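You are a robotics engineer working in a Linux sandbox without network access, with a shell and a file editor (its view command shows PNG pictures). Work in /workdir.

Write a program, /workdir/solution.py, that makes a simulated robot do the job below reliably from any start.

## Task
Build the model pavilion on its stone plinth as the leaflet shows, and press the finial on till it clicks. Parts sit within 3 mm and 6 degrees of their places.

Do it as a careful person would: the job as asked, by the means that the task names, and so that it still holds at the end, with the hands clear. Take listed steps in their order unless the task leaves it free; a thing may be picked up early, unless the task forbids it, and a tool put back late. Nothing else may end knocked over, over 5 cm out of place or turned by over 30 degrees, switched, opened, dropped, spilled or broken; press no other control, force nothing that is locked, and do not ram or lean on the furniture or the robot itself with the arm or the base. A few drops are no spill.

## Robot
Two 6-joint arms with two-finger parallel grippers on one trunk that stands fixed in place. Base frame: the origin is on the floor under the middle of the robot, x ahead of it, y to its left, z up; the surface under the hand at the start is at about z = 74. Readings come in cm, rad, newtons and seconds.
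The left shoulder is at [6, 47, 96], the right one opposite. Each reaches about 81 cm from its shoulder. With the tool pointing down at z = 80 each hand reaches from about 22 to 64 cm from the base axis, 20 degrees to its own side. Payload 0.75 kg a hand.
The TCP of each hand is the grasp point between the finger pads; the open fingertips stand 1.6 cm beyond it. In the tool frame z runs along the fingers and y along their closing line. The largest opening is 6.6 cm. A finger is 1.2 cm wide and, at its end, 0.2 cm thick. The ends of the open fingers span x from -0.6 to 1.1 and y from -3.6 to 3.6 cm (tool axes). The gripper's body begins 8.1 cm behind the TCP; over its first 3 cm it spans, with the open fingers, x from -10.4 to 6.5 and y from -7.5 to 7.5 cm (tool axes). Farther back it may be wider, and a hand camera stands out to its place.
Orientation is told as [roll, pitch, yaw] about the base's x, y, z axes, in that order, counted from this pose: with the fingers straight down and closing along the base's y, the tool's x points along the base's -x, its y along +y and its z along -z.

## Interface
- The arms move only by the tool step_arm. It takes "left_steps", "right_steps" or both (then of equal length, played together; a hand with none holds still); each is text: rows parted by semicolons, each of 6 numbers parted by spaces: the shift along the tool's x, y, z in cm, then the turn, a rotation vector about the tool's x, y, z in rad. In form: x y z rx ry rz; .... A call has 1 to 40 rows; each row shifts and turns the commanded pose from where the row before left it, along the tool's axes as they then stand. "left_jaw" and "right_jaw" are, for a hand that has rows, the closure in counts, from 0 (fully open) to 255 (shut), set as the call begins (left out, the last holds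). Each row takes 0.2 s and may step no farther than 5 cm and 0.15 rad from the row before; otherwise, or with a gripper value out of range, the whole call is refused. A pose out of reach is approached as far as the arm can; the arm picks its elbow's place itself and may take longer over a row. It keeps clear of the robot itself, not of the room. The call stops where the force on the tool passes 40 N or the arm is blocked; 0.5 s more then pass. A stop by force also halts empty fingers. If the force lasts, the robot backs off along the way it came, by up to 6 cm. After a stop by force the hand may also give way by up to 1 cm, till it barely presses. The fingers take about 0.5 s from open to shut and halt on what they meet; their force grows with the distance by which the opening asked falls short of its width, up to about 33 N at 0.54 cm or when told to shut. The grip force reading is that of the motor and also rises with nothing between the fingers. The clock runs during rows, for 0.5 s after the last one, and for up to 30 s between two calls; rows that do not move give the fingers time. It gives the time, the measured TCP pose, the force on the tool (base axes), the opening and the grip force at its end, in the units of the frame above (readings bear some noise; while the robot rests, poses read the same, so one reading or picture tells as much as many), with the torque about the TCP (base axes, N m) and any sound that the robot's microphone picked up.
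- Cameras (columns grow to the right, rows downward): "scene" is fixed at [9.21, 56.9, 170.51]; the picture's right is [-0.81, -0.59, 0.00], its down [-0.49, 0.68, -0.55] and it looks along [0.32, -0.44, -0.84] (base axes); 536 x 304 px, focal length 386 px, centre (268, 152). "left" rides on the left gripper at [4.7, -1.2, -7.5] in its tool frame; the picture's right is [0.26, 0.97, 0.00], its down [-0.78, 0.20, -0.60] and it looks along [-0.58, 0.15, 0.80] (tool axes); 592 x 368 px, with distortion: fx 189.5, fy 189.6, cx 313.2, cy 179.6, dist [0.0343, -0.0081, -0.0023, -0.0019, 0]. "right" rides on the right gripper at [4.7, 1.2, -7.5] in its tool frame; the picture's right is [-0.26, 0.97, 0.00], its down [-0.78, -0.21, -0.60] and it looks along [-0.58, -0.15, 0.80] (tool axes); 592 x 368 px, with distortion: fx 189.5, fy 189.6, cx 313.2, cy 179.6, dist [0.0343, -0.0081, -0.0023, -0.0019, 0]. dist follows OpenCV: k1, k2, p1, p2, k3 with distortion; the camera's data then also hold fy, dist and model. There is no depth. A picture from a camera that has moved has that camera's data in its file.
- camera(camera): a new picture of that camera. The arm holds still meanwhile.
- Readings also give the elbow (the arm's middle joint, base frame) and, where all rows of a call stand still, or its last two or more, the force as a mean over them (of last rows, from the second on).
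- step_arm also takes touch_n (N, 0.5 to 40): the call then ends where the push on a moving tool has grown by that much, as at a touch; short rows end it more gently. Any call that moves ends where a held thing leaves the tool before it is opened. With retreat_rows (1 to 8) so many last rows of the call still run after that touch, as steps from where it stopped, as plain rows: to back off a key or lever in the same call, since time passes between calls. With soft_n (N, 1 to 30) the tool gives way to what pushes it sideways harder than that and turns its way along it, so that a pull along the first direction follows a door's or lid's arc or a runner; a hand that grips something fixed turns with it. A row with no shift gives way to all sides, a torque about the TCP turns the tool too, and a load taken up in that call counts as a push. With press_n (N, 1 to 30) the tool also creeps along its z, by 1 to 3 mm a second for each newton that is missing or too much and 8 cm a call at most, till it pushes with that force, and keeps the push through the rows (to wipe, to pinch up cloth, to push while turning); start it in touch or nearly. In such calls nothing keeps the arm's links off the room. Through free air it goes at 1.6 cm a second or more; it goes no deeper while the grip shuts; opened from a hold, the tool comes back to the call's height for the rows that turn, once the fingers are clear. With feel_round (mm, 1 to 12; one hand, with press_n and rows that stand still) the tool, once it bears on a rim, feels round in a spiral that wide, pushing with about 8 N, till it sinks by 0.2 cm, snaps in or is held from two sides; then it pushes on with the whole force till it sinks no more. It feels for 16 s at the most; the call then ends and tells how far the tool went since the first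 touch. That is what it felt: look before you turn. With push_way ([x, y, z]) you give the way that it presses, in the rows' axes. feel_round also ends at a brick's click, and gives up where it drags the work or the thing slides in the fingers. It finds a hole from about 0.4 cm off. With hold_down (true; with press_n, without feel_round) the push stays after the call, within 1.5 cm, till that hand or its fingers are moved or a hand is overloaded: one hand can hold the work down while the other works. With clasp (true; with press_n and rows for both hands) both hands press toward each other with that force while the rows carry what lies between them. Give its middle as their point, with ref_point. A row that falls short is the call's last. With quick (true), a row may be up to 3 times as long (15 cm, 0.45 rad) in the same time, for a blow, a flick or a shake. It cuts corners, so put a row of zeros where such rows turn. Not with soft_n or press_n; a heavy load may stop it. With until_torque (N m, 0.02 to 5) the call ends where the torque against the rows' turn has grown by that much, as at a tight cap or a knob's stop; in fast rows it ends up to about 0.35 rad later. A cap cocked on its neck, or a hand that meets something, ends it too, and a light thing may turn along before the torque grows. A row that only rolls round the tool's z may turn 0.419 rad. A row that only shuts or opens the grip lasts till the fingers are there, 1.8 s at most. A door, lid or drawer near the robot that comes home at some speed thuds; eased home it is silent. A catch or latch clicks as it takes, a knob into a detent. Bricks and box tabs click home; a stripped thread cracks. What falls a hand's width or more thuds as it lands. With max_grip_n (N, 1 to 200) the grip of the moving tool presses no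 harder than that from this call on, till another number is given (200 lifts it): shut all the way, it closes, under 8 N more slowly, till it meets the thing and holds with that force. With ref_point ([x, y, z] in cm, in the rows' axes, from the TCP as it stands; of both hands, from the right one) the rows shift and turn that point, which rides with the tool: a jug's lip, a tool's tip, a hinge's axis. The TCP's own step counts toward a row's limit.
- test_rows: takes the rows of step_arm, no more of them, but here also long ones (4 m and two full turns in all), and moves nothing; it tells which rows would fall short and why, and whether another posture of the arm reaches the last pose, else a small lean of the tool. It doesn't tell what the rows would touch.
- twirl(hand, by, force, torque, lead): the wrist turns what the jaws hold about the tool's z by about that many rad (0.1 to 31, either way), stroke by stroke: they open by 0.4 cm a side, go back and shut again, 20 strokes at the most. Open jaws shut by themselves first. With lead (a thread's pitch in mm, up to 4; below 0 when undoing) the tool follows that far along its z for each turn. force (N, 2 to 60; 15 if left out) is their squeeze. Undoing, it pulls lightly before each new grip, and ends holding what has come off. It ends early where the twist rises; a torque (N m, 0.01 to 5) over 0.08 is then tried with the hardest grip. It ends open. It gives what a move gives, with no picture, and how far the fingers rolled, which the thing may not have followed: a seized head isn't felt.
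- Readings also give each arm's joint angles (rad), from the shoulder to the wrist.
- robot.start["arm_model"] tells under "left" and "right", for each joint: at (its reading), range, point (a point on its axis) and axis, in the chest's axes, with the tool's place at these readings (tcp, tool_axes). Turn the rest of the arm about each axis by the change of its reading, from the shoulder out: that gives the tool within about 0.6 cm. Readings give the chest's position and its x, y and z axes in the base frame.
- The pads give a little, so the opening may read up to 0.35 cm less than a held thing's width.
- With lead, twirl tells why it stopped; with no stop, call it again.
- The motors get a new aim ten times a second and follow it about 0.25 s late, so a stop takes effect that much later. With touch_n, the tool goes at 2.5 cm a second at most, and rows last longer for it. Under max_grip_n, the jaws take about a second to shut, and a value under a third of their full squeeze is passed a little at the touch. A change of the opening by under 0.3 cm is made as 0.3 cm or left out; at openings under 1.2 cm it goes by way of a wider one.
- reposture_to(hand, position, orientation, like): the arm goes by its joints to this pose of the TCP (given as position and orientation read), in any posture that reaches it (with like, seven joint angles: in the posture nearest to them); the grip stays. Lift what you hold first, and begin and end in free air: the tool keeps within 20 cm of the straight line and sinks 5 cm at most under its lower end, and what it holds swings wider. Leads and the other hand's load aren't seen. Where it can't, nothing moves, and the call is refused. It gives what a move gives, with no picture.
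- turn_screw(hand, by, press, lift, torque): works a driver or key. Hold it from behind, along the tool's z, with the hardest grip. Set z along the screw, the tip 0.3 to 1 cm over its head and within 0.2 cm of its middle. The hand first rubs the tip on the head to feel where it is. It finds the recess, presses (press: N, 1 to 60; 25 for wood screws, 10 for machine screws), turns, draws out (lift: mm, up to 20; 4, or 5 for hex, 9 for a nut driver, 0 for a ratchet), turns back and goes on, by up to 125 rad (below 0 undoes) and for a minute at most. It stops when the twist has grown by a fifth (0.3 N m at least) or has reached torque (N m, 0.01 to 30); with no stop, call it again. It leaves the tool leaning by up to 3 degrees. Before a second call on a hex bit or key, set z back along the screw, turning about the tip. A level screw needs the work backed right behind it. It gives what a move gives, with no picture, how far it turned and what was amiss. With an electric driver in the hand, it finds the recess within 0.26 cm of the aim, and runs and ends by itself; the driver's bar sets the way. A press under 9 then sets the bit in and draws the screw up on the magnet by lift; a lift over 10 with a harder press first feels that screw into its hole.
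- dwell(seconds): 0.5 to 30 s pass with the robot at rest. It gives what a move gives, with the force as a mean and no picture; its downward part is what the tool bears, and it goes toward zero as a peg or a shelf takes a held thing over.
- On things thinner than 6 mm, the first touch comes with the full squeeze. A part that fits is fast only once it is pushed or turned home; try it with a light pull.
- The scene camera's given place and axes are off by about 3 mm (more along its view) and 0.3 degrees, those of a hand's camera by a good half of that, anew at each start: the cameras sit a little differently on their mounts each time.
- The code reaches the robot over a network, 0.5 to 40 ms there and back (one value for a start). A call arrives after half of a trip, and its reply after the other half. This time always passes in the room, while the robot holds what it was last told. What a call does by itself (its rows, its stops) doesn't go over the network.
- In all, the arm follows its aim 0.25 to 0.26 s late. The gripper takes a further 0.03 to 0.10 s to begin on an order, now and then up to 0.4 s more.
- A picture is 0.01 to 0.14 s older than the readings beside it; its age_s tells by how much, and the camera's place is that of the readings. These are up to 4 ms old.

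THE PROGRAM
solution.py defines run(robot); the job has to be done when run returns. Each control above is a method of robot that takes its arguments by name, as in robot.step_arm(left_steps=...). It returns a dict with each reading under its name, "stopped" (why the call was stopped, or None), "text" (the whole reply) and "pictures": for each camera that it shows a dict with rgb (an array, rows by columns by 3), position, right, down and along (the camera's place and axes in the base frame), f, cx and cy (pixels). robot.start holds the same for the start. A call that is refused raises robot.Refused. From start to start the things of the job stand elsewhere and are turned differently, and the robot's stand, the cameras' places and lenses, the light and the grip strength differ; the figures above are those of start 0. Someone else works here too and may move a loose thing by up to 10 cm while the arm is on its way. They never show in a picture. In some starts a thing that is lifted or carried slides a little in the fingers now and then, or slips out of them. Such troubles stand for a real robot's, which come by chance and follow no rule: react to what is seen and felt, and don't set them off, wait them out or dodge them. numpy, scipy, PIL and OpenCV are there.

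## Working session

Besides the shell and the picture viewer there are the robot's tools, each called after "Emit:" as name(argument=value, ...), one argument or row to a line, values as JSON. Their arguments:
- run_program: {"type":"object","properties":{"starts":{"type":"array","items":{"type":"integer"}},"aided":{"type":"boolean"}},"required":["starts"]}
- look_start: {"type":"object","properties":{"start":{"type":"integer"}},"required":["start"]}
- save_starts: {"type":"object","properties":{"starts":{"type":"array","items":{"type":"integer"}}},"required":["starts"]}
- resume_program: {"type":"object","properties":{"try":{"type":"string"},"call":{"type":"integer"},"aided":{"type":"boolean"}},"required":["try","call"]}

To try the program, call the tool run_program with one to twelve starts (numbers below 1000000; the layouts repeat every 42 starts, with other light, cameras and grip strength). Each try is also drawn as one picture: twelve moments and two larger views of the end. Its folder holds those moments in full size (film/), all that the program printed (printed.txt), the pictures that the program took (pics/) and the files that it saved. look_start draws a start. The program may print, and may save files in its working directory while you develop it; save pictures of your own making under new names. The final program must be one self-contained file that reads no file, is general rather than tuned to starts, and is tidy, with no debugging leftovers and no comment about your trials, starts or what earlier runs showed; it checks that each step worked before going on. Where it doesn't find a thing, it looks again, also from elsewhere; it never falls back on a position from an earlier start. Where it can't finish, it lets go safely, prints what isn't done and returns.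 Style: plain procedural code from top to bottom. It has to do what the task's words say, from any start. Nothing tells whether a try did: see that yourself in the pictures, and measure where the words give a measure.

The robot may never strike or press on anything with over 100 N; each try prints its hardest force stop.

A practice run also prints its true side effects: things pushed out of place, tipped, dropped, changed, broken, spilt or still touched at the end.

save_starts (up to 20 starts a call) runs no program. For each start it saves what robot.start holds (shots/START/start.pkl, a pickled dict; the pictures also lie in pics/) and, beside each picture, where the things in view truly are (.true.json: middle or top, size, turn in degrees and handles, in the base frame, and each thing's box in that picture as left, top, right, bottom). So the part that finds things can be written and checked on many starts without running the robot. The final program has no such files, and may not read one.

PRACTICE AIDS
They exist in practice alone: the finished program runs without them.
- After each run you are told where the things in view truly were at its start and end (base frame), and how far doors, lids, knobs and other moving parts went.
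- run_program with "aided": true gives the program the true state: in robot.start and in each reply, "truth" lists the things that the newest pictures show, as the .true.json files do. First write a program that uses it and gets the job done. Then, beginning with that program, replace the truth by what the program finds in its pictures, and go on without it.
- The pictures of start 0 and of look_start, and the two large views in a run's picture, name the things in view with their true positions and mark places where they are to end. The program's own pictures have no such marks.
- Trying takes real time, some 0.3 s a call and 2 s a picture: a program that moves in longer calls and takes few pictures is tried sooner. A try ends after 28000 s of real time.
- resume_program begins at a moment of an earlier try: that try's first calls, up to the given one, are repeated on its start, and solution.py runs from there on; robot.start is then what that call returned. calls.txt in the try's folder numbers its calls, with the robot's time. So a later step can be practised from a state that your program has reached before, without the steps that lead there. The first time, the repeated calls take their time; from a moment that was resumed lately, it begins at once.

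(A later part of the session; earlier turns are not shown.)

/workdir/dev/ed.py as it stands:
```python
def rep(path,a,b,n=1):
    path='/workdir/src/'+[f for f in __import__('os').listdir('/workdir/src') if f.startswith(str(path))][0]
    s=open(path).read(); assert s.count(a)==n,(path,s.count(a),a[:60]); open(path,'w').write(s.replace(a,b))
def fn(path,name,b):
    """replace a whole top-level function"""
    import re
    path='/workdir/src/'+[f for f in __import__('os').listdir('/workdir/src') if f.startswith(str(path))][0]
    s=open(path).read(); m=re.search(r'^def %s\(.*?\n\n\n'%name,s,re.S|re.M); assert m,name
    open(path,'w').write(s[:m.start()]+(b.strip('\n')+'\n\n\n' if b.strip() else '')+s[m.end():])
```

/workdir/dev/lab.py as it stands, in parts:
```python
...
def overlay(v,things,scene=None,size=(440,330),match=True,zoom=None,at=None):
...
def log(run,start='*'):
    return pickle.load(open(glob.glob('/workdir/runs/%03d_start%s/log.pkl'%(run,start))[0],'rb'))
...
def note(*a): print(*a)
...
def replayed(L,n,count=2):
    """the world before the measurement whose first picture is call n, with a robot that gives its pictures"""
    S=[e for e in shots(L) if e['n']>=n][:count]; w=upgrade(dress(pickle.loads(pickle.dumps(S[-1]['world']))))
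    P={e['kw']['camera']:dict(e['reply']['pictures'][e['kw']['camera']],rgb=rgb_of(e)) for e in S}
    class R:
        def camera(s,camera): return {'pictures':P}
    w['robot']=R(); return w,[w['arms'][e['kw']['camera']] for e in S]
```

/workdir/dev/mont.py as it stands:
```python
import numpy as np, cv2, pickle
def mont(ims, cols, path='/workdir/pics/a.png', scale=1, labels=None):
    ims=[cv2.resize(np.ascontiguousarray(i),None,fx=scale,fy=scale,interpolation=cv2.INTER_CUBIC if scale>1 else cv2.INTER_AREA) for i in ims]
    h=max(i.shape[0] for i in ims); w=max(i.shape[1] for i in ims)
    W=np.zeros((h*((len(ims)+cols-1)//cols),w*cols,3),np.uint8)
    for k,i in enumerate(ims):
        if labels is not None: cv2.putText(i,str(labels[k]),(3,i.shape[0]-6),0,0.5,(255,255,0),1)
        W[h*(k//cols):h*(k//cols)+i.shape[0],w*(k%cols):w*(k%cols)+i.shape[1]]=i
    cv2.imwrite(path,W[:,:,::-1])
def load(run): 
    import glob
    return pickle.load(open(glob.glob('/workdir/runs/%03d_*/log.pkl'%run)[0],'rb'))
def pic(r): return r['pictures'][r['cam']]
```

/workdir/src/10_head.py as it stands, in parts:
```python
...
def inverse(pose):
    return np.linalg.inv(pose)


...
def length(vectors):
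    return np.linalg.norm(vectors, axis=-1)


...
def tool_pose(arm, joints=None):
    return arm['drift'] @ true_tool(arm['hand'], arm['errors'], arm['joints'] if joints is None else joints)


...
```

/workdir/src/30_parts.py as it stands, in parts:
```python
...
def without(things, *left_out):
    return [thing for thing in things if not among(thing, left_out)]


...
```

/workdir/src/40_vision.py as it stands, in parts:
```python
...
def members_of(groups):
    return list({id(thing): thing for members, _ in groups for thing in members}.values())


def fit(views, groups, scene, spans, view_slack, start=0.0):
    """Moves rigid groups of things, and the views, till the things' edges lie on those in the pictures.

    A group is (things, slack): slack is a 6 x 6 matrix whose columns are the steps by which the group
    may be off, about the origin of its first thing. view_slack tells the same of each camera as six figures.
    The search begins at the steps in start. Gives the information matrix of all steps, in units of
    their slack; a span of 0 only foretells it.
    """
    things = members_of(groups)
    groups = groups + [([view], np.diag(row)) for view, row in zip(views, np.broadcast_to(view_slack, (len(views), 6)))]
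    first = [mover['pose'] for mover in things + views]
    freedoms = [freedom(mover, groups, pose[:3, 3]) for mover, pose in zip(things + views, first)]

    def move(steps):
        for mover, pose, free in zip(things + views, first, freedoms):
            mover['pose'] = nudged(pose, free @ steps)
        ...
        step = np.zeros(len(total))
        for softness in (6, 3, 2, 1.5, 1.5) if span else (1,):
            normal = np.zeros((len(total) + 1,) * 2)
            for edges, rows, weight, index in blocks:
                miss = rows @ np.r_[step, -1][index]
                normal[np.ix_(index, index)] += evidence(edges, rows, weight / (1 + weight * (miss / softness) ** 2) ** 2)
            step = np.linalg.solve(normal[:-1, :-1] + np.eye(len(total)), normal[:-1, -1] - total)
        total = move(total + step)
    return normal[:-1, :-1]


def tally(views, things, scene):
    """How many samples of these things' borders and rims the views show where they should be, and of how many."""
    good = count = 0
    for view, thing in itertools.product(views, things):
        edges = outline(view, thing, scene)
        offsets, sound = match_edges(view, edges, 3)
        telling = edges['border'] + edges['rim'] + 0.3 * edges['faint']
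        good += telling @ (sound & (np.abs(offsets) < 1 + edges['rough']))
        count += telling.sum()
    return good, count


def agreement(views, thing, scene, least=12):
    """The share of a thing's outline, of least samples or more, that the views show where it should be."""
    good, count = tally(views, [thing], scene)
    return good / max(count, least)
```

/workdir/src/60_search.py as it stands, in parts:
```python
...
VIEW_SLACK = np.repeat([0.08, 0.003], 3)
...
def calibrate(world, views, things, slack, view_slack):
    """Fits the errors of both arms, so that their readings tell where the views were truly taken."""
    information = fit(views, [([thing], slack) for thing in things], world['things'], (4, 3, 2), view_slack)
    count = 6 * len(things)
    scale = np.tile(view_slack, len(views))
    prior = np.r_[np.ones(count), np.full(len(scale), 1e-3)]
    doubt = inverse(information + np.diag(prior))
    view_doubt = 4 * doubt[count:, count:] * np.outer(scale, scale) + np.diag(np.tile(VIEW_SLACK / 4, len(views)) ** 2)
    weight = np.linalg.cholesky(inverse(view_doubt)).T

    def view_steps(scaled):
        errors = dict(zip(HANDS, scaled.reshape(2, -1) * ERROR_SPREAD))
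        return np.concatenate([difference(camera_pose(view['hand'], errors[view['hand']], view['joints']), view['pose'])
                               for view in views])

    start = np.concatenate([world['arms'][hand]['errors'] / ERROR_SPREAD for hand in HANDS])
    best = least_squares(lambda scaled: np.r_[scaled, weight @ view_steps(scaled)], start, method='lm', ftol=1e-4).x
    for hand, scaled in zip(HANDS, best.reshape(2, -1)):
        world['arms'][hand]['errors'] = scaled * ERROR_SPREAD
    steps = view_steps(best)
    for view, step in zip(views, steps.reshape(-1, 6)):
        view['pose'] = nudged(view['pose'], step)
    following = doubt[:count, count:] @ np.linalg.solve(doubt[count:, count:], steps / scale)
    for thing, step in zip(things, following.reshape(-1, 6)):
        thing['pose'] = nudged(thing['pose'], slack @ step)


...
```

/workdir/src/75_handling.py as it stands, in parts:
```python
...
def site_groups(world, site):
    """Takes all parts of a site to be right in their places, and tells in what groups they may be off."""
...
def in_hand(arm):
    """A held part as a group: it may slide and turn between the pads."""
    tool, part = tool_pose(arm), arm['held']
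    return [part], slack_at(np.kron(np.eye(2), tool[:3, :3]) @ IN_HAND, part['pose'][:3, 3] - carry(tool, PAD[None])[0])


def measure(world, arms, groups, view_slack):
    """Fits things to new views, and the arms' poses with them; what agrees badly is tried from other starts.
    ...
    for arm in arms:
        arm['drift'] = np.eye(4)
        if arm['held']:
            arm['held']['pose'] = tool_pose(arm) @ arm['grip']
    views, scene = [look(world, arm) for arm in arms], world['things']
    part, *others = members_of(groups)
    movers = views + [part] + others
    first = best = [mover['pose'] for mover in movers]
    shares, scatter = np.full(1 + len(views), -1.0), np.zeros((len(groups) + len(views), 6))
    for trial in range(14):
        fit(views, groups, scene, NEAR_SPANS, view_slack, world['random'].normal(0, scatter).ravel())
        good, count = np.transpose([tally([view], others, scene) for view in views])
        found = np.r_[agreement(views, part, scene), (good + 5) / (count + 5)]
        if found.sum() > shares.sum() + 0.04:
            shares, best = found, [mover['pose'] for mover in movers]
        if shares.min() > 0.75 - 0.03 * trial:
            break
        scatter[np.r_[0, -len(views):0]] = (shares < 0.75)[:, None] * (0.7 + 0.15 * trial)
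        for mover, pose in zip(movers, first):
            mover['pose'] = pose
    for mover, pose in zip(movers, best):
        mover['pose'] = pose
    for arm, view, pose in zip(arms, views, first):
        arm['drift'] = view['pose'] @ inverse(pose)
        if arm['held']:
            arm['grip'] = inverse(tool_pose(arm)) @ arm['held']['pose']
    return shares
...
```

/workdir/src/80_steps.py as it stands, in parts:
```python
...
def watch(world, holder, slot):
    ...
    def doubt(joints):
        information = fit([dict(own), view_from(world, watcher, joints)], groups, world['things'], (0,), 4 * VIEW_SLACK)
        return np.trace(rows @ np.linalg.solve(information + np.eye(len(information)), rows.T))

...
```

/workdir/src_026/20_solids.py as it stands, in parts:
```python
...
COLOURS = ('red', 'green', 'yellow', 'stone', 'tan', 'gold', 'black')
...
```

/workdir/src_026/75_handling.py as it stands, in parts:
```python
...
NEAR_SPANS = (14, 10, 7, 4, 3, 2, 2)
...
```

```bash
cd /workdir && cat dev/lab.py dev/b4.py dev/n.py dev/show.py dev/feas.py dev/ed.py dev/low.py; ls runs | tail -20; df -h . | tail -1
```

```text
import os; os.environ["OPENBLAS_NUM_THREADS"]=os.environ["OMP_NUM_THREADS"]="1"
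import sys,glob,pickle,time,os
sys.path.insert(0,'/workdir/dev')
from mont import *
for f in sorted(glob.glob('/workdir/src/[0-9]*.py')): exec(compile(open(f).read(),f,'exec'))
np.set_printoptions(linewidth=200,suppress=True,precision=3)
def read_joints(r,h):
    T=shift(np.array(r[h+'_position'])-SHOULDER[h]); T[:3,:3]=Rotation.from_euler('xyz',r[h+'_orientation']).as_matrix()@np.diag([-1.,1,-1])
    return backward(T)
X14=pickle.load(open('/workdir/dev/X14.pkl','rb'))
def oldview(r):
    h=r['cam']; p=pic(r); arm={'hand':h,'errors':X14[h],'joints':read_joints(r['read'],h),'lens':lens(p),'drift':np.eye(4)}
    v=make_view(p,tool_pose(arm)@camera_mount(h,X14[h]),finger_mask(arm,r['read'][h+'_width'])); v['rgb']=p['rgb']; v['arm']=arm; v['blockers']=[]
    return v
def overlay(v,things,scene=None,size=(440,330),match=True,zoom=None,at=None):
    scene=scene or things
    rgb=(255*(v['light']/65535)**(1/2.2)).astype(np.uint8)
    P,ok=project(v,carry(things[0]['pose'],things[0]['shape']['points']) if at is None else at)
    P=np.clip(P,0,v['size']); lo,hi=P.min(0)-8,P.max(0)+8; c=(lo+hi)/2; k=zoom or min(7,(np.array(size)/(hi-lo)).min())
    o=np.array(size)/2-k*c
    im=cv2.warpAffine(rgb,np.c_[k*np.eye(2),o],size,flags=cv2.INTER_CUBIC)
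    for t in things:
        e=outline(v,t,scene); off,s=match_edges(v,e,3)
        for p,b,r,d,g in zip(e['pixels'],e['border'],e['rim'],off,s):
            col=((0,255,255) if b or r else (60,60,255)) if g and abs(d)<1 else ((255,0,255) if b or r else (160,160,160))
            cv2.circle(im,tuple((16*(k*p+o)).astype(int)),16,col,-1,cv2.LINE_AA,4)
    return im
def ray(v,uv):
    K=np.array([[v['focal'][0],0,v['centre'][0]],[0,v['focal'][1],v['centre'][1]],[0,0,1]])
    n=cv2.undistortPoints(np.array(uv,float).reshape(-1,1,2),K,v['distortion']).ravel()
    return unit(v['pose'][:3,:3]@np.r_[n,1])
def tri(obs):
    A=0;b=0
    for v,uv in obs:
        d=ray(v,uv); M=np.eye(3)-np.outer(d,d); A=A+M; b=b+M@v['pose'][:3,3]
    return np.linalg.solve(A,b)
def fit_shape(views,build,par,poses,extra=(),slack=(.3,.3,.02,.002,.002,.05),its=6,sd=0.3,vs=(.04,.04,.04,.002,.002,.002)):
    """joint fit of shape parameters, poses and views"""
    names=list(par); x=np.array([par[n] for n in names],float); x0=x.copy()
    things=[{'shape':build(**par),'pose':p} for p in poses]; scene=things+list(extra)
    fit(views,[([t],np.diag(slack)) for t in things],scene,(10,6,4),vs)
    n=len(x); N=n+6*len(things)+6*len(views); tot=np.zeros(N)
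    from scipy.spatial import cKDTree
    for it in range(its):
        span=[6,4,3,3,2,2,2,2,2,2][it]; sh=build(**dict(zip(names,x)))
        for t in things: t['shape']=sh
        D=[]
        key=lambda E:np.c_[E[:,:3],E[:,6:9]+E[:,9:12]]
        for k in range(n):
            E2=build(**dict(zip(names,x+1e-3*np.eye(n)[k])))['edges']; d,i=cKDTree(key(E2)).query(key(sh['edges']))
            D.append(np.where((d<0.02)[:,None],(E2[i,:3]-sh['edges'][:,:3])/1e-3,0))
        D=np.array(D); Js=[];ms=[]
        for vi,v in enumerate(views):
            for ti,t in enumerate(things):
                e=outline(v,t,scene); off,s=match_edges(v,e,span); P=e['points'][s]
                pull=np.stack([((project(v,P+0.001*a)[0]-e['pixels'][s])*e['normals'][s]).sum(1)/0.001 for a in np.eye(3)],1)
                J=np.zeros((len(P),N)); J[:,:n]=np.einsum('kij,ij->ik',D[:,e['index'][s]]@t['pose'][:3,:3].T,pull)*sd
                J[:,n+6*ti:n+6*ti+6]=np.c_[pull,np.cross(P-t['pose'][:3,3],pull)]*slack
                o=n+6*len(things)+6*vi; J[:,o:o+6]=-np.c_[pull,np.cross(P-v['pose'][:3,3],pull)]*vs
                Js.append(J);ms.append(off[s])
        sp=.15+.15*span; J=np.vstack(Js)/sp; m=np.concatenate(ms)/sp; st=np.zeros(N)
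        for soft in (6,3,2,2):
            w=1/(1+((m-J@st)/soft)**2); H=(J.T*w)@J+np.eye(N); st=np.linalg.solve(H,(J.T*w)@m-tot)
        tot+=st; x=x+st[:n]*sd
        for ti,t in enumerate(things): t['pose']=nudged(t['pose'],st[n+6*ti:n+6*ti+6]*slack)
        for vi,v in enumerate(views): o=n+6*len(things)+6*vi; v['pose']=nudged(v['pose'],st[o:o+6]*vs)
    er=np.sqrt(np.diag(np.linalg.inv(H)))[:n]*sd
    print(', '.join('%s=%.3f(%.3f)'%a for a in zip(names,x,er)),'med px %.2f'%(np.median(abs(m-J@st))*sp),'agree',[round(float(agreement(views,t,scene)),2) for t in things],things[0]['pose'][:3,3])
    return things
def place_at(x,y,z,yaw): return shift([x,y,z])@spin(Z,np.radians(yaw))

def dress(o,seen=None):
    seen=set() if seen is None else seen
    if id(o) in seen: return o
    if isinstance(o,dict):
        seen.add(id(o))
        for v in list(o.values()): dress(v,seen)
        if 'kind' in o and 'pose' in o: o['shape']=SHAPES[o['kind']]
    elif isinstance(o,(list,tuple)):
        for v in o: dress(v,seen)
    return o
def log(run,start='*'):
    return pickle.load(open(glob.glob('/workdir/runs/%03d_start%s/log.pkl'%(run,start))[0],'rb'))
def rgb_of(e): return cv2.imdecode(e['reply']['pictures'][e['kw']['camera']]['rgb'],1)
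def view_of(e,world=None):
    w=dress(e['world']); h=e['kw']['camera']; p=dict(e['reply']['pictures'][h],rgb=rgb_of(e))
    if world:
        for k in HANDS: w['arms'][k]['errors']=world['arms'][k]['errors']
    class R:
        def camera(s,camera): return {'pictures':{h:p}}
    v=look(dict(w,robot=R()),w['arms'][h]); v['rgb']=p['rgb']; v['n']=e['n']; return v
def shots(L): return [e for e in L if e['op']=='camera']
def notes(L,a=0,b=1e9):
    for e in L:
        if e['op']=='note' and a<=e['n']<=b: print(e['n'],e['text'])
def note(*a): print(*a)
def resurvey(L,G):
    """runs survey again on logged pictures"""
    S=shots(L); w=dress(pickle.loads(pickle.dumps(S[0]['world']))); w['things']=[]
    S=[e for e in S if len(e['world']['things'])<3][:20]
    V=[view_of(e,w) for e in S]; first=[v for v,e in zip(V,S) if not e['world']['things']]
    keep={k:G[k] for k in ('overview','views_around','park')}
    G['overview']=lambda *a:list(first); G['park']=lambda *a:None
    G['views_around']=lambda w,arm,*a:[v for v in V[len(first):] if v['hand']==arm['hand']]
    ok=survey(w,0); G.update(keep)
    return ok,w,V
G=globals()
def eul(T): return Rotation.from_matrix(T[:3,:3]).as_euler('xyz',True)
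def surveyed(st):
    w,V=dress(pickle.load(open('/workdir/dev/sv%d.pkl'%st,'rb')))
    for v in V:
        n=colours_in(v)
        v.update(light=n['light'],maps=n['maps'],blind=v['blind'])
    return w,V
SV=[14,3,11,31,38,35,22]
def layout(st): 
    w=dress(pickle.load(open('/workdir/dev/layouts.pkl','rb'))[st])
    for a in w['arms'].values(): a['joints']=DRAWN_IN.copy()
    w['front']=min(carry(t['pose'],t['shape']['points'])[:,0].min() for t in w['things'])
    return w
if os.path.exists('/workdir/pics/a.png'): os.remove('/workdir/pics/a.png')

MM=np.array([10,10,10,1000,1000,1000])
def upgrade(w):
    rack=[t for t in w['things'] if t['kind']=='rack']
    for t in w['things']:
        if 'site' in t: continue
        if 'place' in t: t['site']='plinth'
        elif t['kind']=='rack': t.update(site='rack',place=UPRIGHT)
        elif rack and not among(t,[a['held'] for a in w['arms'].values()]):
            for k,p in IN_RACK:
                if k==t['kind'] and length((rack[0]['pose']@p-t['pose'])[:3,3])<1: t.update(site='rack',place=p)
    return w
def replayed(L,n,count=2):
    """the world before the measurement whose first picture is call n, with a robot that gives its pictures"""
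    S=[e for e in shots(L) if e['n']>=n][:count]; w=upgrade(dress(pickle.loads(pickle.dumps(S[-1]['world']))))
    P={e['kw']['camera']:dict(e['reply']['pictures'][e['kw']['camera']],rgb=rgb_of(e)) for e in S}
    class R:
        def camera(s,camera): return {'pictures':P}
    w['robot']=R(); return w,[w['arms'][e['kw']['camera']] for e in S]
exec(open('/workdir/dev/lab.py').read())
np.set_printoptions(precision=1)
import re
for st in map(int,sys.argv[1:]):
    L=log(26,st)
    for e in L:
        if e['op']=='note' and e['text'].startswith('  height') and (float(e['text'].split()[1])<.35 or (st==0 and e['n'] in(1097,1138))):
            n=e['n']-1; w,arms=replayed(L,n); part=arms[0]['held']
            place=[x for x in L if x['op']=='snap' and x['name']=='seat' and x['n']<=n][-1]['state'][1][1]
            t=time.time(); p0=w['plinth']['pose']; sh=measure(w,arms,[in_hand(arms[0])]+site_groups(w,'plinth'),4*VIEW_SLACK)
            old=np.array([float(x) for x in re.findall(r'-?\d+\.?\d*(?:e-?\d+)?',e['text'])[1:7]])
            print(st,n,part['kind'][:6],'%.2f %.2f %.2f'%tuple(sh),'old',old[[0,1,2,5]],'new',(difference(w['plinth']['pose']@place,part['pose'])*MM)[[0,1,2,5]],'pl',(difference(w['plinth']['pose'],p0)*MM)[[0,1,5]],'%.1fs'%(time.time()-t))
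import sys,pickle,glob,re
run,st=sys.argv[1:3]; a=int(sys.argv[3]) if len(sys.argv)>3 else 0; b=int(sys.argv[4]) if len(sys.argv)>4 else 10**9; pat=sys.argv[5] if len(sys.argv)>5 else '.'
L=pickle.load(open(glob.glob('/workdir/runs/%03d_start%s*/log.pkl'%(int(run),st) if st=='' else '/workdir/runs/%03d_start%s/log.pkl'%(int(run),st))[0],'rb'))
N=L[-1]['n']; a=a if a>=0 else N+a
for e in L:
    if a<=e['n']<=b:
        t=e['text'] if e['op']=='note' else 'STOP %s %s'%(e['reply'].get('stopped'),re.findall(r'.*(?:approached|sound|heard).*',e['reply']['text'])) if 'reply' in e and (e['reply'].get('stopped') or re.search('approached|sound|heard',e['reply']['text'])) else 'REFUSED '+e['op'] if 'kw' in e and 'reply' not in e else ''
        if t and (re.search(pat,t) or t[:4] in('STOP','REFU')): print(e['n'],re.sub(r'(\.\d\d)\d+',r'\1',re.sub(' +',' ',t)))
"""show.py run start n... [kind] : overlays of the state after the fit that followed pictures n"""
exec(open('/workdir/dev/lab.py').read())
ims=[]; lab=[]; size=(360,270); cols=4; full=False; pre=False; kind=None; raw=False
for a in sys.argv[1:]:
    if ':' in a: L=log(*map(int,a.split(':'))); continue
    if a in('full','zoom'): full=a=='full'; continue
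    if a in('pre','post'): pre=a=='pre'; continue
    if a=='raw': raw=not raw; continue
    if a=='big': size=(592,368); cols=2; continue
    if not a.isdigit(): kind=a.replace('_',' ') if a!='any' else None; continue
    k=[i for i,e in enumerate(L) if e['op']=='camera' and e['n']>=int(a)][0]; e=L[k]; v=view_of(e); w=e['world']
    m=[x for x in L[k:] if x['op']=='fit']
    part=None
    if m and m[0]['n']-e['n']<2:
        w2=dress(m[0]['world']); part=w['things'][m[0]['part']]
        if not pre: v=view_of(dict(e,world=w2)); w=w2; part=w['things'][m[0]['part']]
    if kind or not part:
        part=min([t for t in w['things'] if kind in(None,t['kind'])],key=lambda t:length(middle_of(t)-carry(v['pose'],np.array([[0,-3,10.]]))[0]))
    th=[part]+[t for t in without(w['things'],part) if full or length(middle_of(t)-middle_of(part))<t['shape']['radius']+4]
    if full: im=overlay(v,[] if raw else th,w['things'],size,zoom=size[0]/592,at=carry(v['pose'],np.array([[-.9,.2,10.]])))
    else: im=overlay(v,[] if raw else th,w['things'],size,at=carry(part['pose'],part['shape']['points'])[:,None].repeat(2,1).reshape(-1,3)-np.tile([[0,0,0],[0,0,2.]],(len(part['shape']['points']),1)))
    ims.append(im); lab.append('%d %s'%(e['n'],v['hand'][0]))
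mont(ims,min(cols,len(ims)),labels=lab)
exec(open('/workdir/dev/lab.py').read())
for st in map(int,sys.argv[1:]):
    w=layout(st); w['plinth']['place']=UPRIGHT; o=[]; t=time.time()
    while open_places(w):
        kind,place=open_places(w)[0]; goal=goal_of(w,kind,place)
        parts=[x for x in w['things'] if x['kind']==kind and 'place' not in x]; parts=[p for p in parts if p['pose'][2,2]*place[2,2]>.5] or parts
        p=plan_for(w,parts,goal); s=''
        if np.isinf(p['cost']) and len(p['stops']): p.update(slanting_pick(w,parts)); s='s'
        o.append('%s%s%.1f'%(s,p['arm']['hand'][0],p['cost'])); p['part'].update(pose=goal,place=place)
    print('%2d'%st,' '.join('%5s'%x for x in o),'%.0fs'%(time.time()-t))
def rep(path,a,b,n=1):
    path='/workdir/src/'+[f for f in __import__('os').listdir('/workdir/src') if f.startswith(str(path))][0]
    s=open(path).read(); assert s.count(a)==n,(path,s.count(a),a[:60]); open(path,'w').write(s.replace(a,b))
def fn(path,name,b):
    """replace a whole top-level function"""
    import re
    path='/workdir/src/'+[f for f in __import__('os').listdir('/workdir/src') if f.startswith(str(path))][0]
    s=open(path).read(); m=re.search(r'^def %s\(.*?\n\n\n'%name,s,re.S|re.M); assert m,name
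    open(path,'w').write(s[:m.start()]+(b.strip('\n')+'\n\n\n' if b.strip() else '')+s[m.end():])
exec(open('/workdir/dev/lab.py').read())
run,st,a,b=map(int,sys.argv[1:5]); L=log(run,st); prev=None; txt=''
import re
for e in L:
    if e['op']=='note' and e['text'].startswith('  lower'): txt=' '.join('%5.1f'%float(x) if i<3 else '%3.0f'%float(x) for i,x in enumerate(re.findall(r'-?\d+\.?\d*(?:e-?\d+)?',e['text'])[:6]))
    if e['op']=='camera' and a<=e['n']<=b: print('pic')
    if e['op']=='step_arm':
        h='left' if 'left_steps' in e['kw'] else 'right'; q=read_joints(e['reply'],h)
        if a<=e['n']<=b:
            d=difference(e['cmd'][h],prev['cmd'][h])*MM; m=difference(forward(q),forward(read_joints(prev['reply'],h)))*MM
            print(e['n'],'%-30s'%txt,'|c',' '.join('%4.1f'%x for x in d[:3]),'%2.0f'%length(d[3:]),'|m',' '.join('%4.1f'%x for x in m[:3]),'|lead',' '.join('%3.0f'%x for x in 1000*(backward(e['cmd'][h])-q)))
        prev=e; txt=''
020_start5
021_start14
021_start5
021_start6
022_start14
022_start5
022_start6
023_start5
023_start6
024_start5
025_start5
025_start6
026_start0
026_start11
026_start3
026_start37
026_start4
026_start5
026_start6
026_start8
/dev/vda        252G  3.5G   78G   5% /
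```

```bash
cd /workdir/dev && python3 - <<'E'
from ed import *
rep(40,"""    The search begins at the steps in start. Gives the information matrix of all steps, in units of
    their slack; a span of 0 only foretells it.
""","""    The search begins at the steps in start. Gives the steps taken, in units of their slack, and their
    information matrix; a span of 0 only foretells it.
""")
rep(40,"    return normal[:-1, :-1]\n","    return total.reshape(-1, 6), normal[:-1, :-1]\n")
rep(60,"    information = fit(views, [([thing], slack) for thing in things], world['things'], (4, 3, 2), view_slack)","    _, information = fit(views, [([thing], slack) for thing in things], world['things'], (4, 3, 2), view_slack)")
rep(80,"        information = fit([dict(own)","        _, information = fit([dict(own)")
rep(75,"""    shares, scatter = np.full(1 + len(views), -1.0), np.zeros((len(groups) + len(views), 6))
    for trial in range(14):
        fit(views, groups, scene, NEAR_SPANS, view_slack, world['random'].normal(0, scatter).ravel())
        good, count = np.transpose([tally([view], others, scene) for view in views])
        found = np.r_[agreement(views, part, scene), (good + 5) / (count + 5)]
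        if found.sum() > shares.sum() + 0.04:
            shares, best = found, [mover['pose'] for mover in movers]
        if shares.min() > 0.75 - 0.03 * trial:
            break
        scatter[np.r_[0, -len(views):0]] = (shares < 0.75)[:, None] * (0.7 + 0.15 * trial)
""","""    unsure, scatter, record = np.r_[0, -len(views):0], np.zeros((len(groups) + len(views), 6)), -np.inf
    for trial in range(12):
        steps, _ = fit(views, groups, scene, NEAR_SPANS, view_slack, world['random'].normal(0, scatter).ravel())
        good, count = np.transpose([tally([view], others, scene) for view in views])
        found = np.r_[agreement(views, part, scene), (good + 5) / (count + 5)]
        merit = found.sum() - 0.06 * length(steps[unsure]).sum()
        note('   trial', trial, found, length(steps[unsure]), merit)
        if merit > record + 0.05:
            record, shares, best = merit, found, [mover['pose'] for mover in movers]
        if shares.min() > 0.7 - 0.04 * trial:
            break
        scatter[unsure] = (shares < 0.7)[:, None] * (0.7 + 0.15 * trial)
""")
E
sed -i 's/^import re$/import re\nif os.environ.get("Q"): note=lambda *a:None/' b4.py; sed -i 's/np.set_printoptions(precision=1)/np.set_printoptions(precision=2)/' b4.py
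(Q=1 python3 b4.py 0 3 4 5 > /tmp/a.txt &  Q=1 python3 b4.py 6 8 11 37 > /tmp/b.txt; wait); cat /tmp/a.txt /tmp/b.txt
```

```text
0 98 table 0.63 0.75 0.85 old [-0.75 -0.37  0.48 -0.02] new [ -0.74  -0.36   0.47 -14.15] pl [-0.06 -0.08 -3.59] 0.6s
0 221 railin 0.76 0.88 0.74 old [-0.6   1.61 -0.34 16.5 ] new [0.42 0.14 0.04 0.04] pl [ 0.01 -0.09  0.07] 0.3s
0 264 railin 0.74 0.91 0.74 old [-0.14  0.63  0.07 -5.89] new [-0.35  0.51  0.3  -6.49] pl [-0.23  0.05 -0.69] 0.4s
0 305 railin 0.73 0.93 0.82 old [ 0.66  0.3   0.1  -4.56] new [ 0.19 -0.01  0.29 -2.81] pl [ 0.01 -0.16 -0.16] 0.4s
0 348 column 0.79 0.94 0.67 old [ 0.06 -0.16 -0.37  0.  ] new [-0.03 -0.07 -0.33 -3.39] pl [ 0.07 -0.1   1.26] 1.0s
0 402 column 0.59 0.66 0.84 old [-0.35 -0.43 -0.75  0.6 ] new [-0.37 -0.53 -0.76  2.58] pl [-0.5  -0.15 -0.59] 1.6s
0 538 column 0.43 0.75 0.70 old [-0.26  1.62  1.5   0.07] new [ -0.01   0.16  -1.29 -18.46] pl [ 0.1   0.06 -1.01] 3.3s
0 586 column 0.52 0.87 0.74 old [-0.09 -0.32 -1.11 -0.35] new [ 0.07 -0.35 -1.19  9.74] pl [-0.09 -0.24  0.2 ] 3.3s
0 625 beam 0.82 0.77 0.67 old [-0.15 -0.78 -1.17 -8.52] new [ 0.2  -1.34 -1.33 -1.95] pl [ 0.16 -0.35  0.47] 1.6s
0 666 beam 0.82 0.81 0.85 old [-0.31  1.2  -0.69 -3.01] new [-1.27  1.   -0.59 -2.13] pl [ 0.08 -0.01  0.43] 1.0s
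0 808 beam 0.70 0.75 0.68 old [-1.18 -0.34 -0.23 -4.43] new [-1.85  0.79 -0.42  3.06] pl [0.66 0.6  1.2 ] 2.3s
0 936 beam 0.82 0.72 0.68 old [ 0.31  0.64 -0.19 12.53] new [-0.73  0.18 -0.04  5.12] pl [-0.13 -0.65 -1.2 ] 2.4s
0 1001 large  0.84 1.00 0.72 old [-2.7  -3.56 -2.23 10.91] new [-3.16 -2.87 -2.65  5.05] pl [ 2.4   0.8  -5.07] 1.1s
0 1049 lanter 0.67 0.65 0.62 old [ 0.14 -0.05  0.13 19.2 ] new [-0.96 -2.58 -0.6  14.37] pl [ 0.76 -1.    4.58] 3.4s
0 1096 small  0.60 1.00 0.50 old [ 0.05 -0.17 -8.67  7.27] new [ 0.45 -3.3  -1.43 12.26] pl [0.87 0.29 0.52] 6.9s
0 1137 small  0.53 1.00 0.52 old [ 0.15  0.18 -8.99  4.29] new [-0.4  -2.79 -0.88  8.13] pl [ 0.78 -0.01  3.84] 7.0s
3 102 table 0.49 0.93 0.84 old [ 0.03 -0.19 -0.17  0.02] new [ 2.23  6.05 -4.14 -4.89] pl [0.61 0.21 2.03] 1.3s
3 158 railin 0.68 0.86 0.86 old [ -1.12  -1.4   -0.23 -14.08] new [ -1.08  -0.45  -0.37 -12.01] pl [-0.01 -0.1   0.02] 0.6s
3 214 railin 0.86 0.67 0.88 old [ 0.22  0.31 -0.05 -7.22] new [-0.47 -0.07 -0.4   4.81] pl [0.18 0.23 2.14] 0.7s
4 103 table 0.72 0.85 0.79 old [-0.67 -0.08 -0.59  0.04] new [ -0.66  -0.25  -0.55 -16.93] pl [-0.16 -0.02  0.2 ] 0.2s
5 102 table 0.56 0.94 0.88 old [-0.06  0.35 -0.34 -0.  ] new [-0.03  0.6  -0.49  2.99] pl [ 0.21 -0.12  3.01] 0.9s
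5 144 railin 0.87 0.93 0.74 old [-1.04  1.55 -0.45 10.59] new [-0.26 -0.46  0.21  4.59] pl [ 0.05 -0.06  0.92] 0.3s
5 234 railin 0.78 0.94 0.82 old [ 0.08 -2.34 -0.11  9.11] new [ 0.59 -0.47 -0.09  9.48] pl [0.31 0.5  1.52] 0.4s
6 107 table 0.92 0.95 0.88 old [-1.76 -0.88  0.19  0.05] new [-1.94 -0.89  0.25 -8.13] pl [-0.19  0.19  0.12] 0.2s
6 175 railin 0.69 0.72 0.70 old [ 0.08  1.04  0.03 -8.95] new [ -0.15  -3.56  -0.87 -12.69] pl [ 0.23 -0.91 -1.  ] 0.5s
6 218 railin 0.96 0.96 0.81 old [-0.63  0.34  0.11  6.18] new [0.27 1.05 0.36 2.85] pl [-0.01  0.11  1.84] 0.4s
6 254 railin 0.77 0.92 0.84 old [ 0.82 -0.27 -0.55  8.58] new [-0.26 -0.67  0.33  9.48] pl [-0.11  0.05 -0.7 ] 0.4s
6 305 column 0.52 0.82 0.88 old [-0.39  1.54 -0.46  0.04] new [ 0.49 -0.48 -0.57 -4.19] pl [ 0.06  0.2  -1.9 ] 3.2s
6 351 column 0.59 0.77 0.71 old [ 0.57 -0.28 -0.22  0.02] new [ 0.43 -0.08  0.65 -2.5 ] pl [-0.29 -0.11 -0.58] 1.9s
6 391 column 0.29 0.66 0.83 old [-0.95  0.85 -1.85 -0.01] new [-0.46  0.57 -0.43  5.17] pl [-0.23  0.02  0.82] 6.9s
6 435 column 0.54 0.69 0.81 old [ 0.46 -0.48 -0.19 -0.01] new [ 0.17  0.18 -0.07  5.55] pl [-0.54  0.12 -0.98] 3.8s
6 494 beam 0.79 0.71 0.72 old [ 0.44 -0.17  0.33 -0.79] new [ 0.22 -0.08  0.1  -8.04] pl [-0.08 -0.07  0.26] 0.8s
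6 537 beam 0.84 0.72 0.65 old [-0.26 -0.38 -0.39 -2.93] new [-0.71 -1.2  -0.4  -7.75] pl [0.25 0.1  1.55] 2.4s
8 107 table 0.65 0.97 0.91 old [-0.25  0.24 -0.17 -0.01] new [ -0.53  -0.24   0.49 -10.74] pl [-0.27 -0.35 -0.95] 0.6s
8 151 railin 0.83 0.81 0.70 old [  0.16   0.86  -0.44 -11.71] new [-0.35  0.44 -0.04 -6.25] pl [-0.27 -0.18 -0.92] 0.6s
8 195 railin 0.73 0.83 0.90 old [-0.16  1.92 -1.57  1.41] new [-0.74  1.12  0.14  9.41] pl [-0.1   0.02  0.46] 0.4s
11 120 table 0.68 0.91 0.88 old [-0.77 -0.27 -0.05 -0.15] new [-0.74 -0.22 -0.04 -2.31] pl [0.3  0.25 0.02] 0.5s
11 186 railin 0.84 0.83 0.81 old [ 0.54 -0.21 -1.1  -6.41] new [ 0.29  0.02 -0.81 -4.45] pl [-0.19 -0.35  0.45] 0.3s
11 229 railin 0.80 0.85 0.81 old [  0.95  -1.35  -0.29 -13.74] new [-0.35  0.25 -0.38 -2.76] pl [ 0.36 -0.07  1.2 ] 0.4s
11 305 railin 0.95 0.81 0.78 old [ 0.43  0.24 -0.7  12.82] new [-0.22 -0.02 -0.8  -0.25] pl [0.69 0.06 1.25] 0.5s
11 403 column 0.80 0.85 0.77 old [ 0.23  0.21  0.26 -0.  ] new [ 0.26  0.17 -0.05 11.82] pl [ 0.36 -0.03  1.66] 0.5s
11 441 column 0.71 0.83 0.75 old [-0.1   0.14 -0.23  0.03] new [-0.06  0.05 -0.33  1.94] pl [ 0.52  0.19 -1.16] 0.7s
11 512 column 0.86 0.88 0.78 old [-0.24 -0.65  0.32  0.  ] new [ 0.02 -0.08 -0.32 -5.18] pl [0.7  0.57 2.42] 0.7s
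11 553 column 0.70 0.82 0.77 old [-0.59 -2.57  0.38 -0.  ] new [-0.25 -1.06  0.26  9.47] pl [ 0.36 -0.66  6.05] 1.5s
37 98 table 0.78 0.98 0.77 old [-0.08  0.17 -0.42 -0.03] new [-0.08  0.1  -0.42 15.24] pl [-0.05  0.08 -1.01] 0.6s
37 248 railin 0.85 0.91 0.81 old [-1.16  0.37 -0.72  9.52] new [-0.39 -0.11 -0.82 -0.64] pl [-0.26  0.24 -1.2 ] 0.3s
37 291 railin 0.91 0.83 0.58 old [ -1.24   1.25  -1.51 -13.34] new [-0.36 -0.15 -1.18  0.01] pl [-0.42  0.14 -0.  ] 1.7s
37 335 railin 0.85 0.83 0.80 old [  0.36  -1.22  -0.17 -15.78] new [-0.22 -1.29 -0.04 -5.04] pl [-0.24 -0.68  0.7 ] 0.4s
37 381 column 0.61 0.79 0.73 old [ 0.05 -0.13 -0.85 -0.34] new [ 0.18 -0.78 -0.56 11.45] pl [ 0.09  0.13 -0.18] 1.8s
37 438 column 0.51 0.79 0.82 old [ 0.14  0.27 -2.26 -0.08] new [  0.24   0.28  -7.68 -11.87] pl [-0.23 -0.27 -0.2 ] 3.1s
37 491 column 0.81 0.85 0.64 old [-3.61  1.56 -1.06 -0.  ] new [-0.45  0.53 -0.49 -1.23] pl [ 0.4  -0.41  2.08] 1.5s
```

```bash
cd /workdir/dev && cat > b5.py <<'E'
exec(open('/workdir/dev/lab.py').read())
ims=[]
for a in sys.argv[1:]:
    run,st,n=map(int,a.split(':')); L=log(run,st); w,arms=replayed(L,n); holder=[a for a in arms if a['held']][0]; part=holder['held']
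    V=[]; _l=look
    def look(w,a):
        v=_l(w,a); V.append(v); return v
    print(a); sh=measure(w,arms,[in_hand(holder)]+site_groups(w,'plinth'),4*VIEW_SLACK); look=_l
    th=[part]+[t for t in without(w['things'],part) if t.get('site')=='plinth']
    ims+=[overlay(v,th,w['things'],(400,300)) for v in V]
mont(ims,4 if len(ims)>6 else 2 if len(ims)<5 else 3)
E
python3 b5.py 26:3:102 26:6:175 26:37:438 26:6:107
```

```text
26:3:102
   trial 0 [0.489 0.927 0.838] [3.573 0.258 0.605] 1.9877883458687506
   trial 1 [0.489 0.927 0.838] [3.672 0.252 0.602] 1.9824202853302593
   trial 2 [0.494 0.906 0.833] [2.02  0.69  1.115] 2.0031089897465812
   trial 3 [0.494 0.906 0.833] [2.002 0.686 1.113] 2.0045903531196854
   trial 4 [0.486 0.906 0.838] [1.992 0.682 1.11 ] 2.002769142298126
   trial 5 [0.499 0.927 0.838] [3.631 0.254 0.604] 1.9944151451301695
   trial 6 [0.23  0.917 0.817] [2.901 0.148 0.72 ] 1.737800068247921
26:6:175
   trial 0 [0.691 0.717 0.698] [1.361 1.252 0.663] 1.9103652588825708
   trial 1 [0.339 0.706 0.695] [2.574 1.47  0.666] 1.4571006943925573
26:37:438
   trial 0 [0.508 0.695 0.821] [0.511 0.192 0.487] 1.9523464485630788
   trial 1 [0.513 0.789 0.821] [1.017 0.229 0.523] 2.0157347410672513
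   trial 2 [0.46  0.672 0.824] [1.319 0.635 0.48 ] 1.8103046016401865
   trial 3 [0.448 0.789 0.821] [0.892 0.188 0.517] 1.9613137539857104
   trial 4 [0.459 0.789 0.826] [0.895 0.21  0.527] 1.9757315092625964
   trial 5 [0.524 0.789 0.823] [0.974 0.195 0.511] 2.035729134525061
26:6:107
   trial 0 [0.917 0.946 0.881] [0.594 0.141 0.381] 2.6764539580310913
```

View /workdir/pics/a.png

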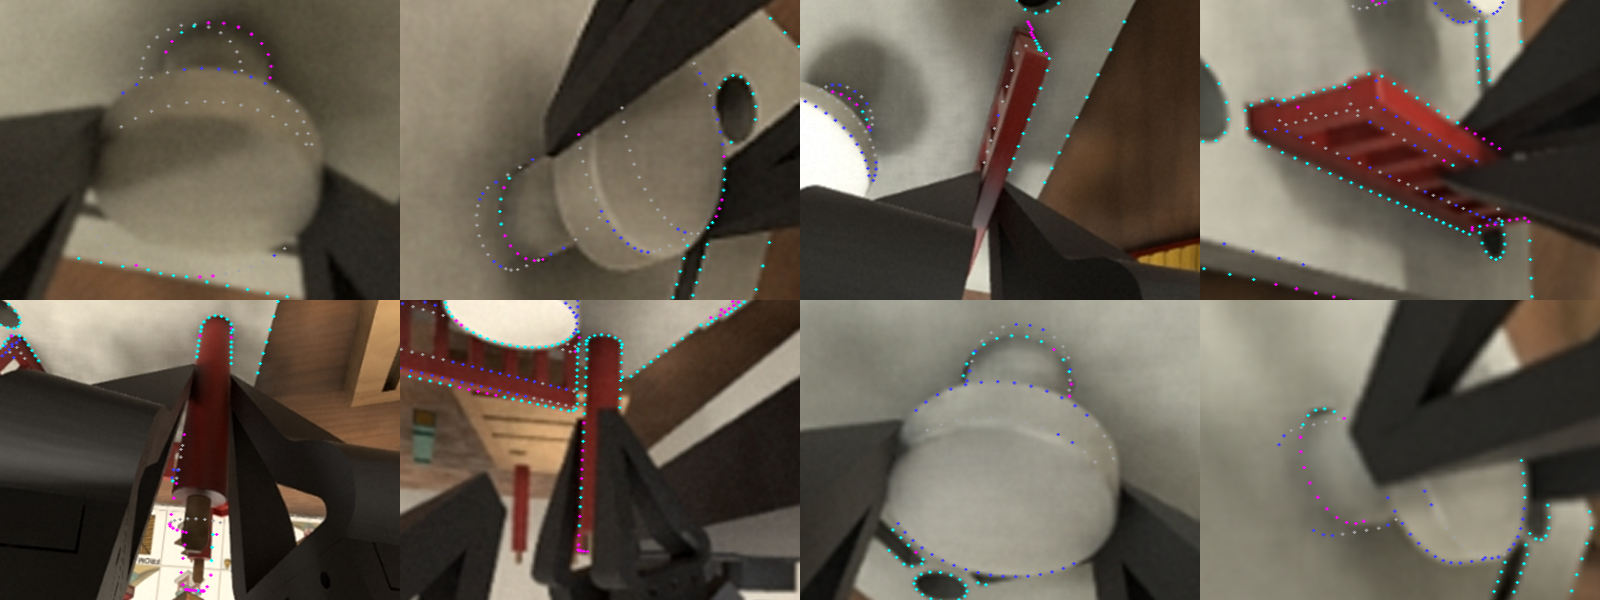

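```bash
cd /workdir/dev && python3 - <<'E'
from ed import *
fn(75,'measure','''
def measure(world, arms, groups, view_slack):
    """Fits things to new views, and the arms' poses with them.

    The first group is sought both far from and near to where it is expected, and what still agrees badly
    from random starts. Tells how well that group agrees with all views, and the others with each view.
    """
    for arm in arms:
        arm['drift'] = np.eye(4)
        if arm['held']:
            arm['held']['pose'] = tool_pose(arm) @ arm['grip']
    views, scene = [look(world, arm) for arm in arms], world['things']
    part, *others = members_of(groups)
    movers, sought = views + [part] + others, np.r_[0, -len(views):0]
    first = [mover['pose'] for mover in movers]
    start, trials = np.zeros((len(groups) + len(views), 6)), []
    for count in range(14):
        steps, _ = fit(views, groups, scene, NEAR_SPANS[3 * (count % 2):], view_slack, start.ravel())
        good, total = np.transpose([tally([view], others, scene) for view in views])
        shares = np.r_[agreement(views, part, scene), (good + 5) / (total + 5)]
        merit = shares.sum() - 0.08 * length(steps[sought]).sum() - 0.05 * (count > 1)
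        note('   trial', count, shares, length(steps[sought]), merit) if count > 1 else 0
        trials.append((merit, shares, steps, [mover['pose'] for mover in movers]))
        _, shares, steps, poses = max(trials, key=lambda trial: trial[0])
        done = count == 13 or (count > 0 and shares.min() > 0.7 - 0.035 * count)
        for mover, pose in zip(movers, poses if done else first):
            mover['pose'] = pose
        if done:
            break
        start, doubted = steps.copy(), sought[shares < 0.65] if count else [0]
        start[doubted] = world['random'].normal(0, 0.5 * np.sqrt(count), (len(doubted), 6))
    for arm, view, pose in zip(arms, views, first):
        arm['drift'] = view['pose'] @ inverse(pose)
        if arm['held']:
            arm['grip'] = inverse(tool_pose(arm)) @ arm['held']['pose']
    return shares
''')
E
(Q=1 python3 b4.py 0 3 4 5 > /tmp/a.txt &  Q=1 python3 b4.py 6 8 11 37 > /tmp/b.txt; wait); cat /tmp/a.txt /tmp/b.txt | sed 's/old \[[^]]*\]//; s/pl \[[^]]*\]//' | paste - - 
```

```text
0 98 table 0.63 0.75 0.85  new [ -0.74  -0.36   0.47 -14.15]  0.7s	0 221 railin 0.76 0.88 0.74  new [ 0.41  0.14  0.04 -0.04]  0.5s
0 264 railin 0.74 0.92 0.75  new [-0.35  0.51  0.29 -6.47]  0.6s	0 305 railin 0.75 0.93 0.83  new [ 0.2  -0.07  0.27 -2.14]  0.7s
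0 348 column 0.79 0.94 0.67  new [-0.03 -0.07 -0.33 -3.35]  0.8s	0 402 column 0.59 0.66 0.84  new [-0.37 -0.53 -0.76  2.58]  1.9s
0 538 column 0.39 0.76 0.70  new [ -0.05  -0.04  -4.03 -18.02]  3.7s	0 586 column 0.54 0.87 0.74  new [ 0.08 -0.27 -1.16 10.36]  3.0s
0 625 beam 0.82 0.77 0.67  new [ 0.2  -1.34 -1.33 -1.95]  1.5s	0 666 beam 0.82 0.81 0.85  new [-1.27  1.   -0.59 -2.13]  1.7s
0 808 beam 0.71 0.76 0.68  new [-1.93  0.71 -0.44  2.91]  2.0s	0 936 beam 0.82 0.73 0.68  new [-0.71  0.2  -0.06  5.29]  2.3s
0 1001 large  0.84 1.00 0.72  new [-3.12 -2.93 -2.6   4.86]  1.6s	0 1049 lanter 0.65 0.70 0.63  new [-0.97 -2.69 -0.59 14.63]  2.9s
0 1096 small  0.63 1.00 0.50  new [ 0.39 -3.39 -1.43 12.56]  6.8s	0 1137 small  0.55 1.00 0.52  new [-0.44 -2.68 -0.7   7.96]  6.8s
3 102 table 0.74 0.93 0.81  new [ -0.3   -0.04   0.03 -29.61]  0.3s	3 158 railin 0.68 0.85 0.86  new [ -1.1   -0.48  -0.29 -12.49]  0.5s
3 214 railin 0.88 0.68 0.88  new [-0.46 -0.06 -0.4   5.05]  0.6s	4 103 table 0.72 0.85 0.79  new [ -0.66  -0.25  -0.55 -16.93]  0.4s
5 102 table 0.58 0.94 0.88  new [-0.08  0.7  -0.54  3.81]  0.8s	5 144 railin 0.88 0.93 0.74  new [-0.27 -0.44  0.21  4.81]  0.5s
5 234 railin 0.90 0.95 0.82  new [ 0.66 -0.25 -0.07 11.49]  0.6s	6 107 table 0.96 0.95 0.88  new [ -1.72  -0.9    0.16 -12.84]  0.3s
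6 175 railin 0.69 0.72 0.70  new [ -0.15  -3.56  -0.88 -12.73]  0.4s	6 218 railin 0.96 0.96 0.81  new [0.24 0.92 0.33 2.15]  0.6s
6 254 railin 0.77 0.92 0.84  new [-0.13 -0.44  0.33  9.92]  0.7s	6 305 column 0.53 0.83 0.88  new [ 0.49 -0.38 -0.61 -1.79]  2.3s
6 351 column 0.59 0.74 0.69  new [ 0.61 -0.42  0.57 -2.06]  1.8s	6 391 column 0.29 0.66 0.83  new [-0.46  0.57 -0.43  5.17]  6.1s
6 435 column 0.54 0.69 0.81  new [ 0.17  0.18 -0.07  5.55]  3.3s	6 494 beam 0.79 0.72 0.72  new [ 0.22 -0.09  0.08 -7.92]  1.5s
6 537 beam 0.84 0.72 0.64  new [-0.69 -1.2  -0.4  -7.73]  2.3s	8 107 table 0.65 0.97 0.91  new [ -0.52  -0.16   0.48 -11.19]  0.7s
8 151 railin 0.83 0.81 0.71  new [-0.36  0.42 -0.04 -6.46]  0.5s	8 195 railin 0.73 0.83 0.90  new [-0.74  1.12  0.14  9.41]  0.6s
11 120 table 0.68 0.91 0.88  new [-0.74 -0.22 -0.04 -2.31]  0.4s	11 186 railin 0.87 0.83 0.81  new [ 0.34  0.   -0.8  -4.24]  0.5s
11 229 railin 0.80 0.85 0.81  new [-0.36  0.25 -0.38 -2.72]  0.6s	11 305 railin 0.95 0.81 0.78  new [-0.22 -0.02 -0.8  -0.25]  0.7s
11 403 column 0.80 0.86 0.77  new [ 0.26  0.16 -0.07 11.96]  0.8s	11 441 column 0.71 0.83 0.75  new [-0.06  0.05 -0.33  1.94]  0.9s
11 512 column 0.86 0.88 0.79  new [ 0.01 -0.07 -0.32 -5.24]  1.0s	11 553 column 0.71 0.81 0.77  new [-0.24 -1.    0.32  9.24]  1.1s
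37 98 table 0.78 0.98 0.77  new [-0.08  0.1  -0.42 15.21]  0.3s	37 248 railin 0.86 0.91 0.81  new [-0.46 -0.07 -0.82 -0.  ]  0.4s
37 291 railin 0.91 0.83 0.58  new [-0.36 -0.15 -1.18  0.01]  1.5s	37 335 railin 0.85 0.83 0.80  new [-0.23 -1.29 -0.04 -4.97]  0.6s
37 381 column 0.64 0.78 0.72  new [ 0.04  0.15 -0.63 10.11]  1.1s	37 438 column 0.52 0.73 0.82  new [  0.25   0.29  -3.22 -11.18]  3.4s
37 491 column 0.81 0.85 0.64  new [-0.45  0.53 -0.49 -1.23]  1.6s	
```

```bash
cd /workdir/dev && sed -i 's/^ims=\[\]/ims=[]; note=lambda *a:None/' b5.py && python3 b5.py 26:6:391 26:0:538 26:0:586 26:6:305
```

```text
26:6:391
26:0:538
26:0:586
26:6:305
```

View /workdir/pics/a.png

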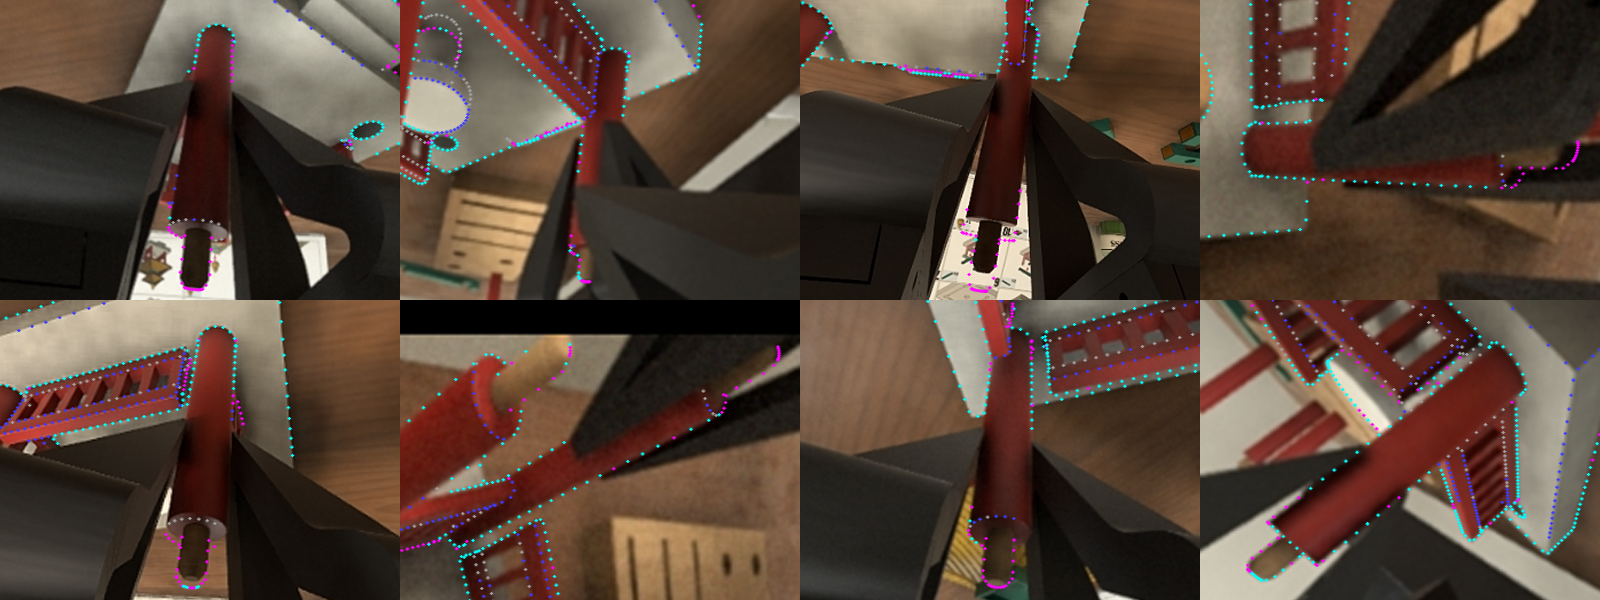

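```bash
cd /workdir/dev && python3 - <<'E'
from ed import *
rep(40,"        telling = edges['border'] + edges['rim'] + 0.3 * edges['faint']\n","        telling = (edges['border'] + edges['rim'] + 0.3 * edges['faint']) / (1 + 5 * (edges['colour'] == COLOURS.index('tan')))\n")
E
sed -i 's/(400,300))/(400,300) if len(sys.argv)>4 else (530,400) if len(sys.argv)>3 else (700,500))/' b5.py; python3 b5.py 26:0:1001 26:0:1049 26:0:1096
```

```text
26:0:1001
26:0:1049
26:0:1096
```

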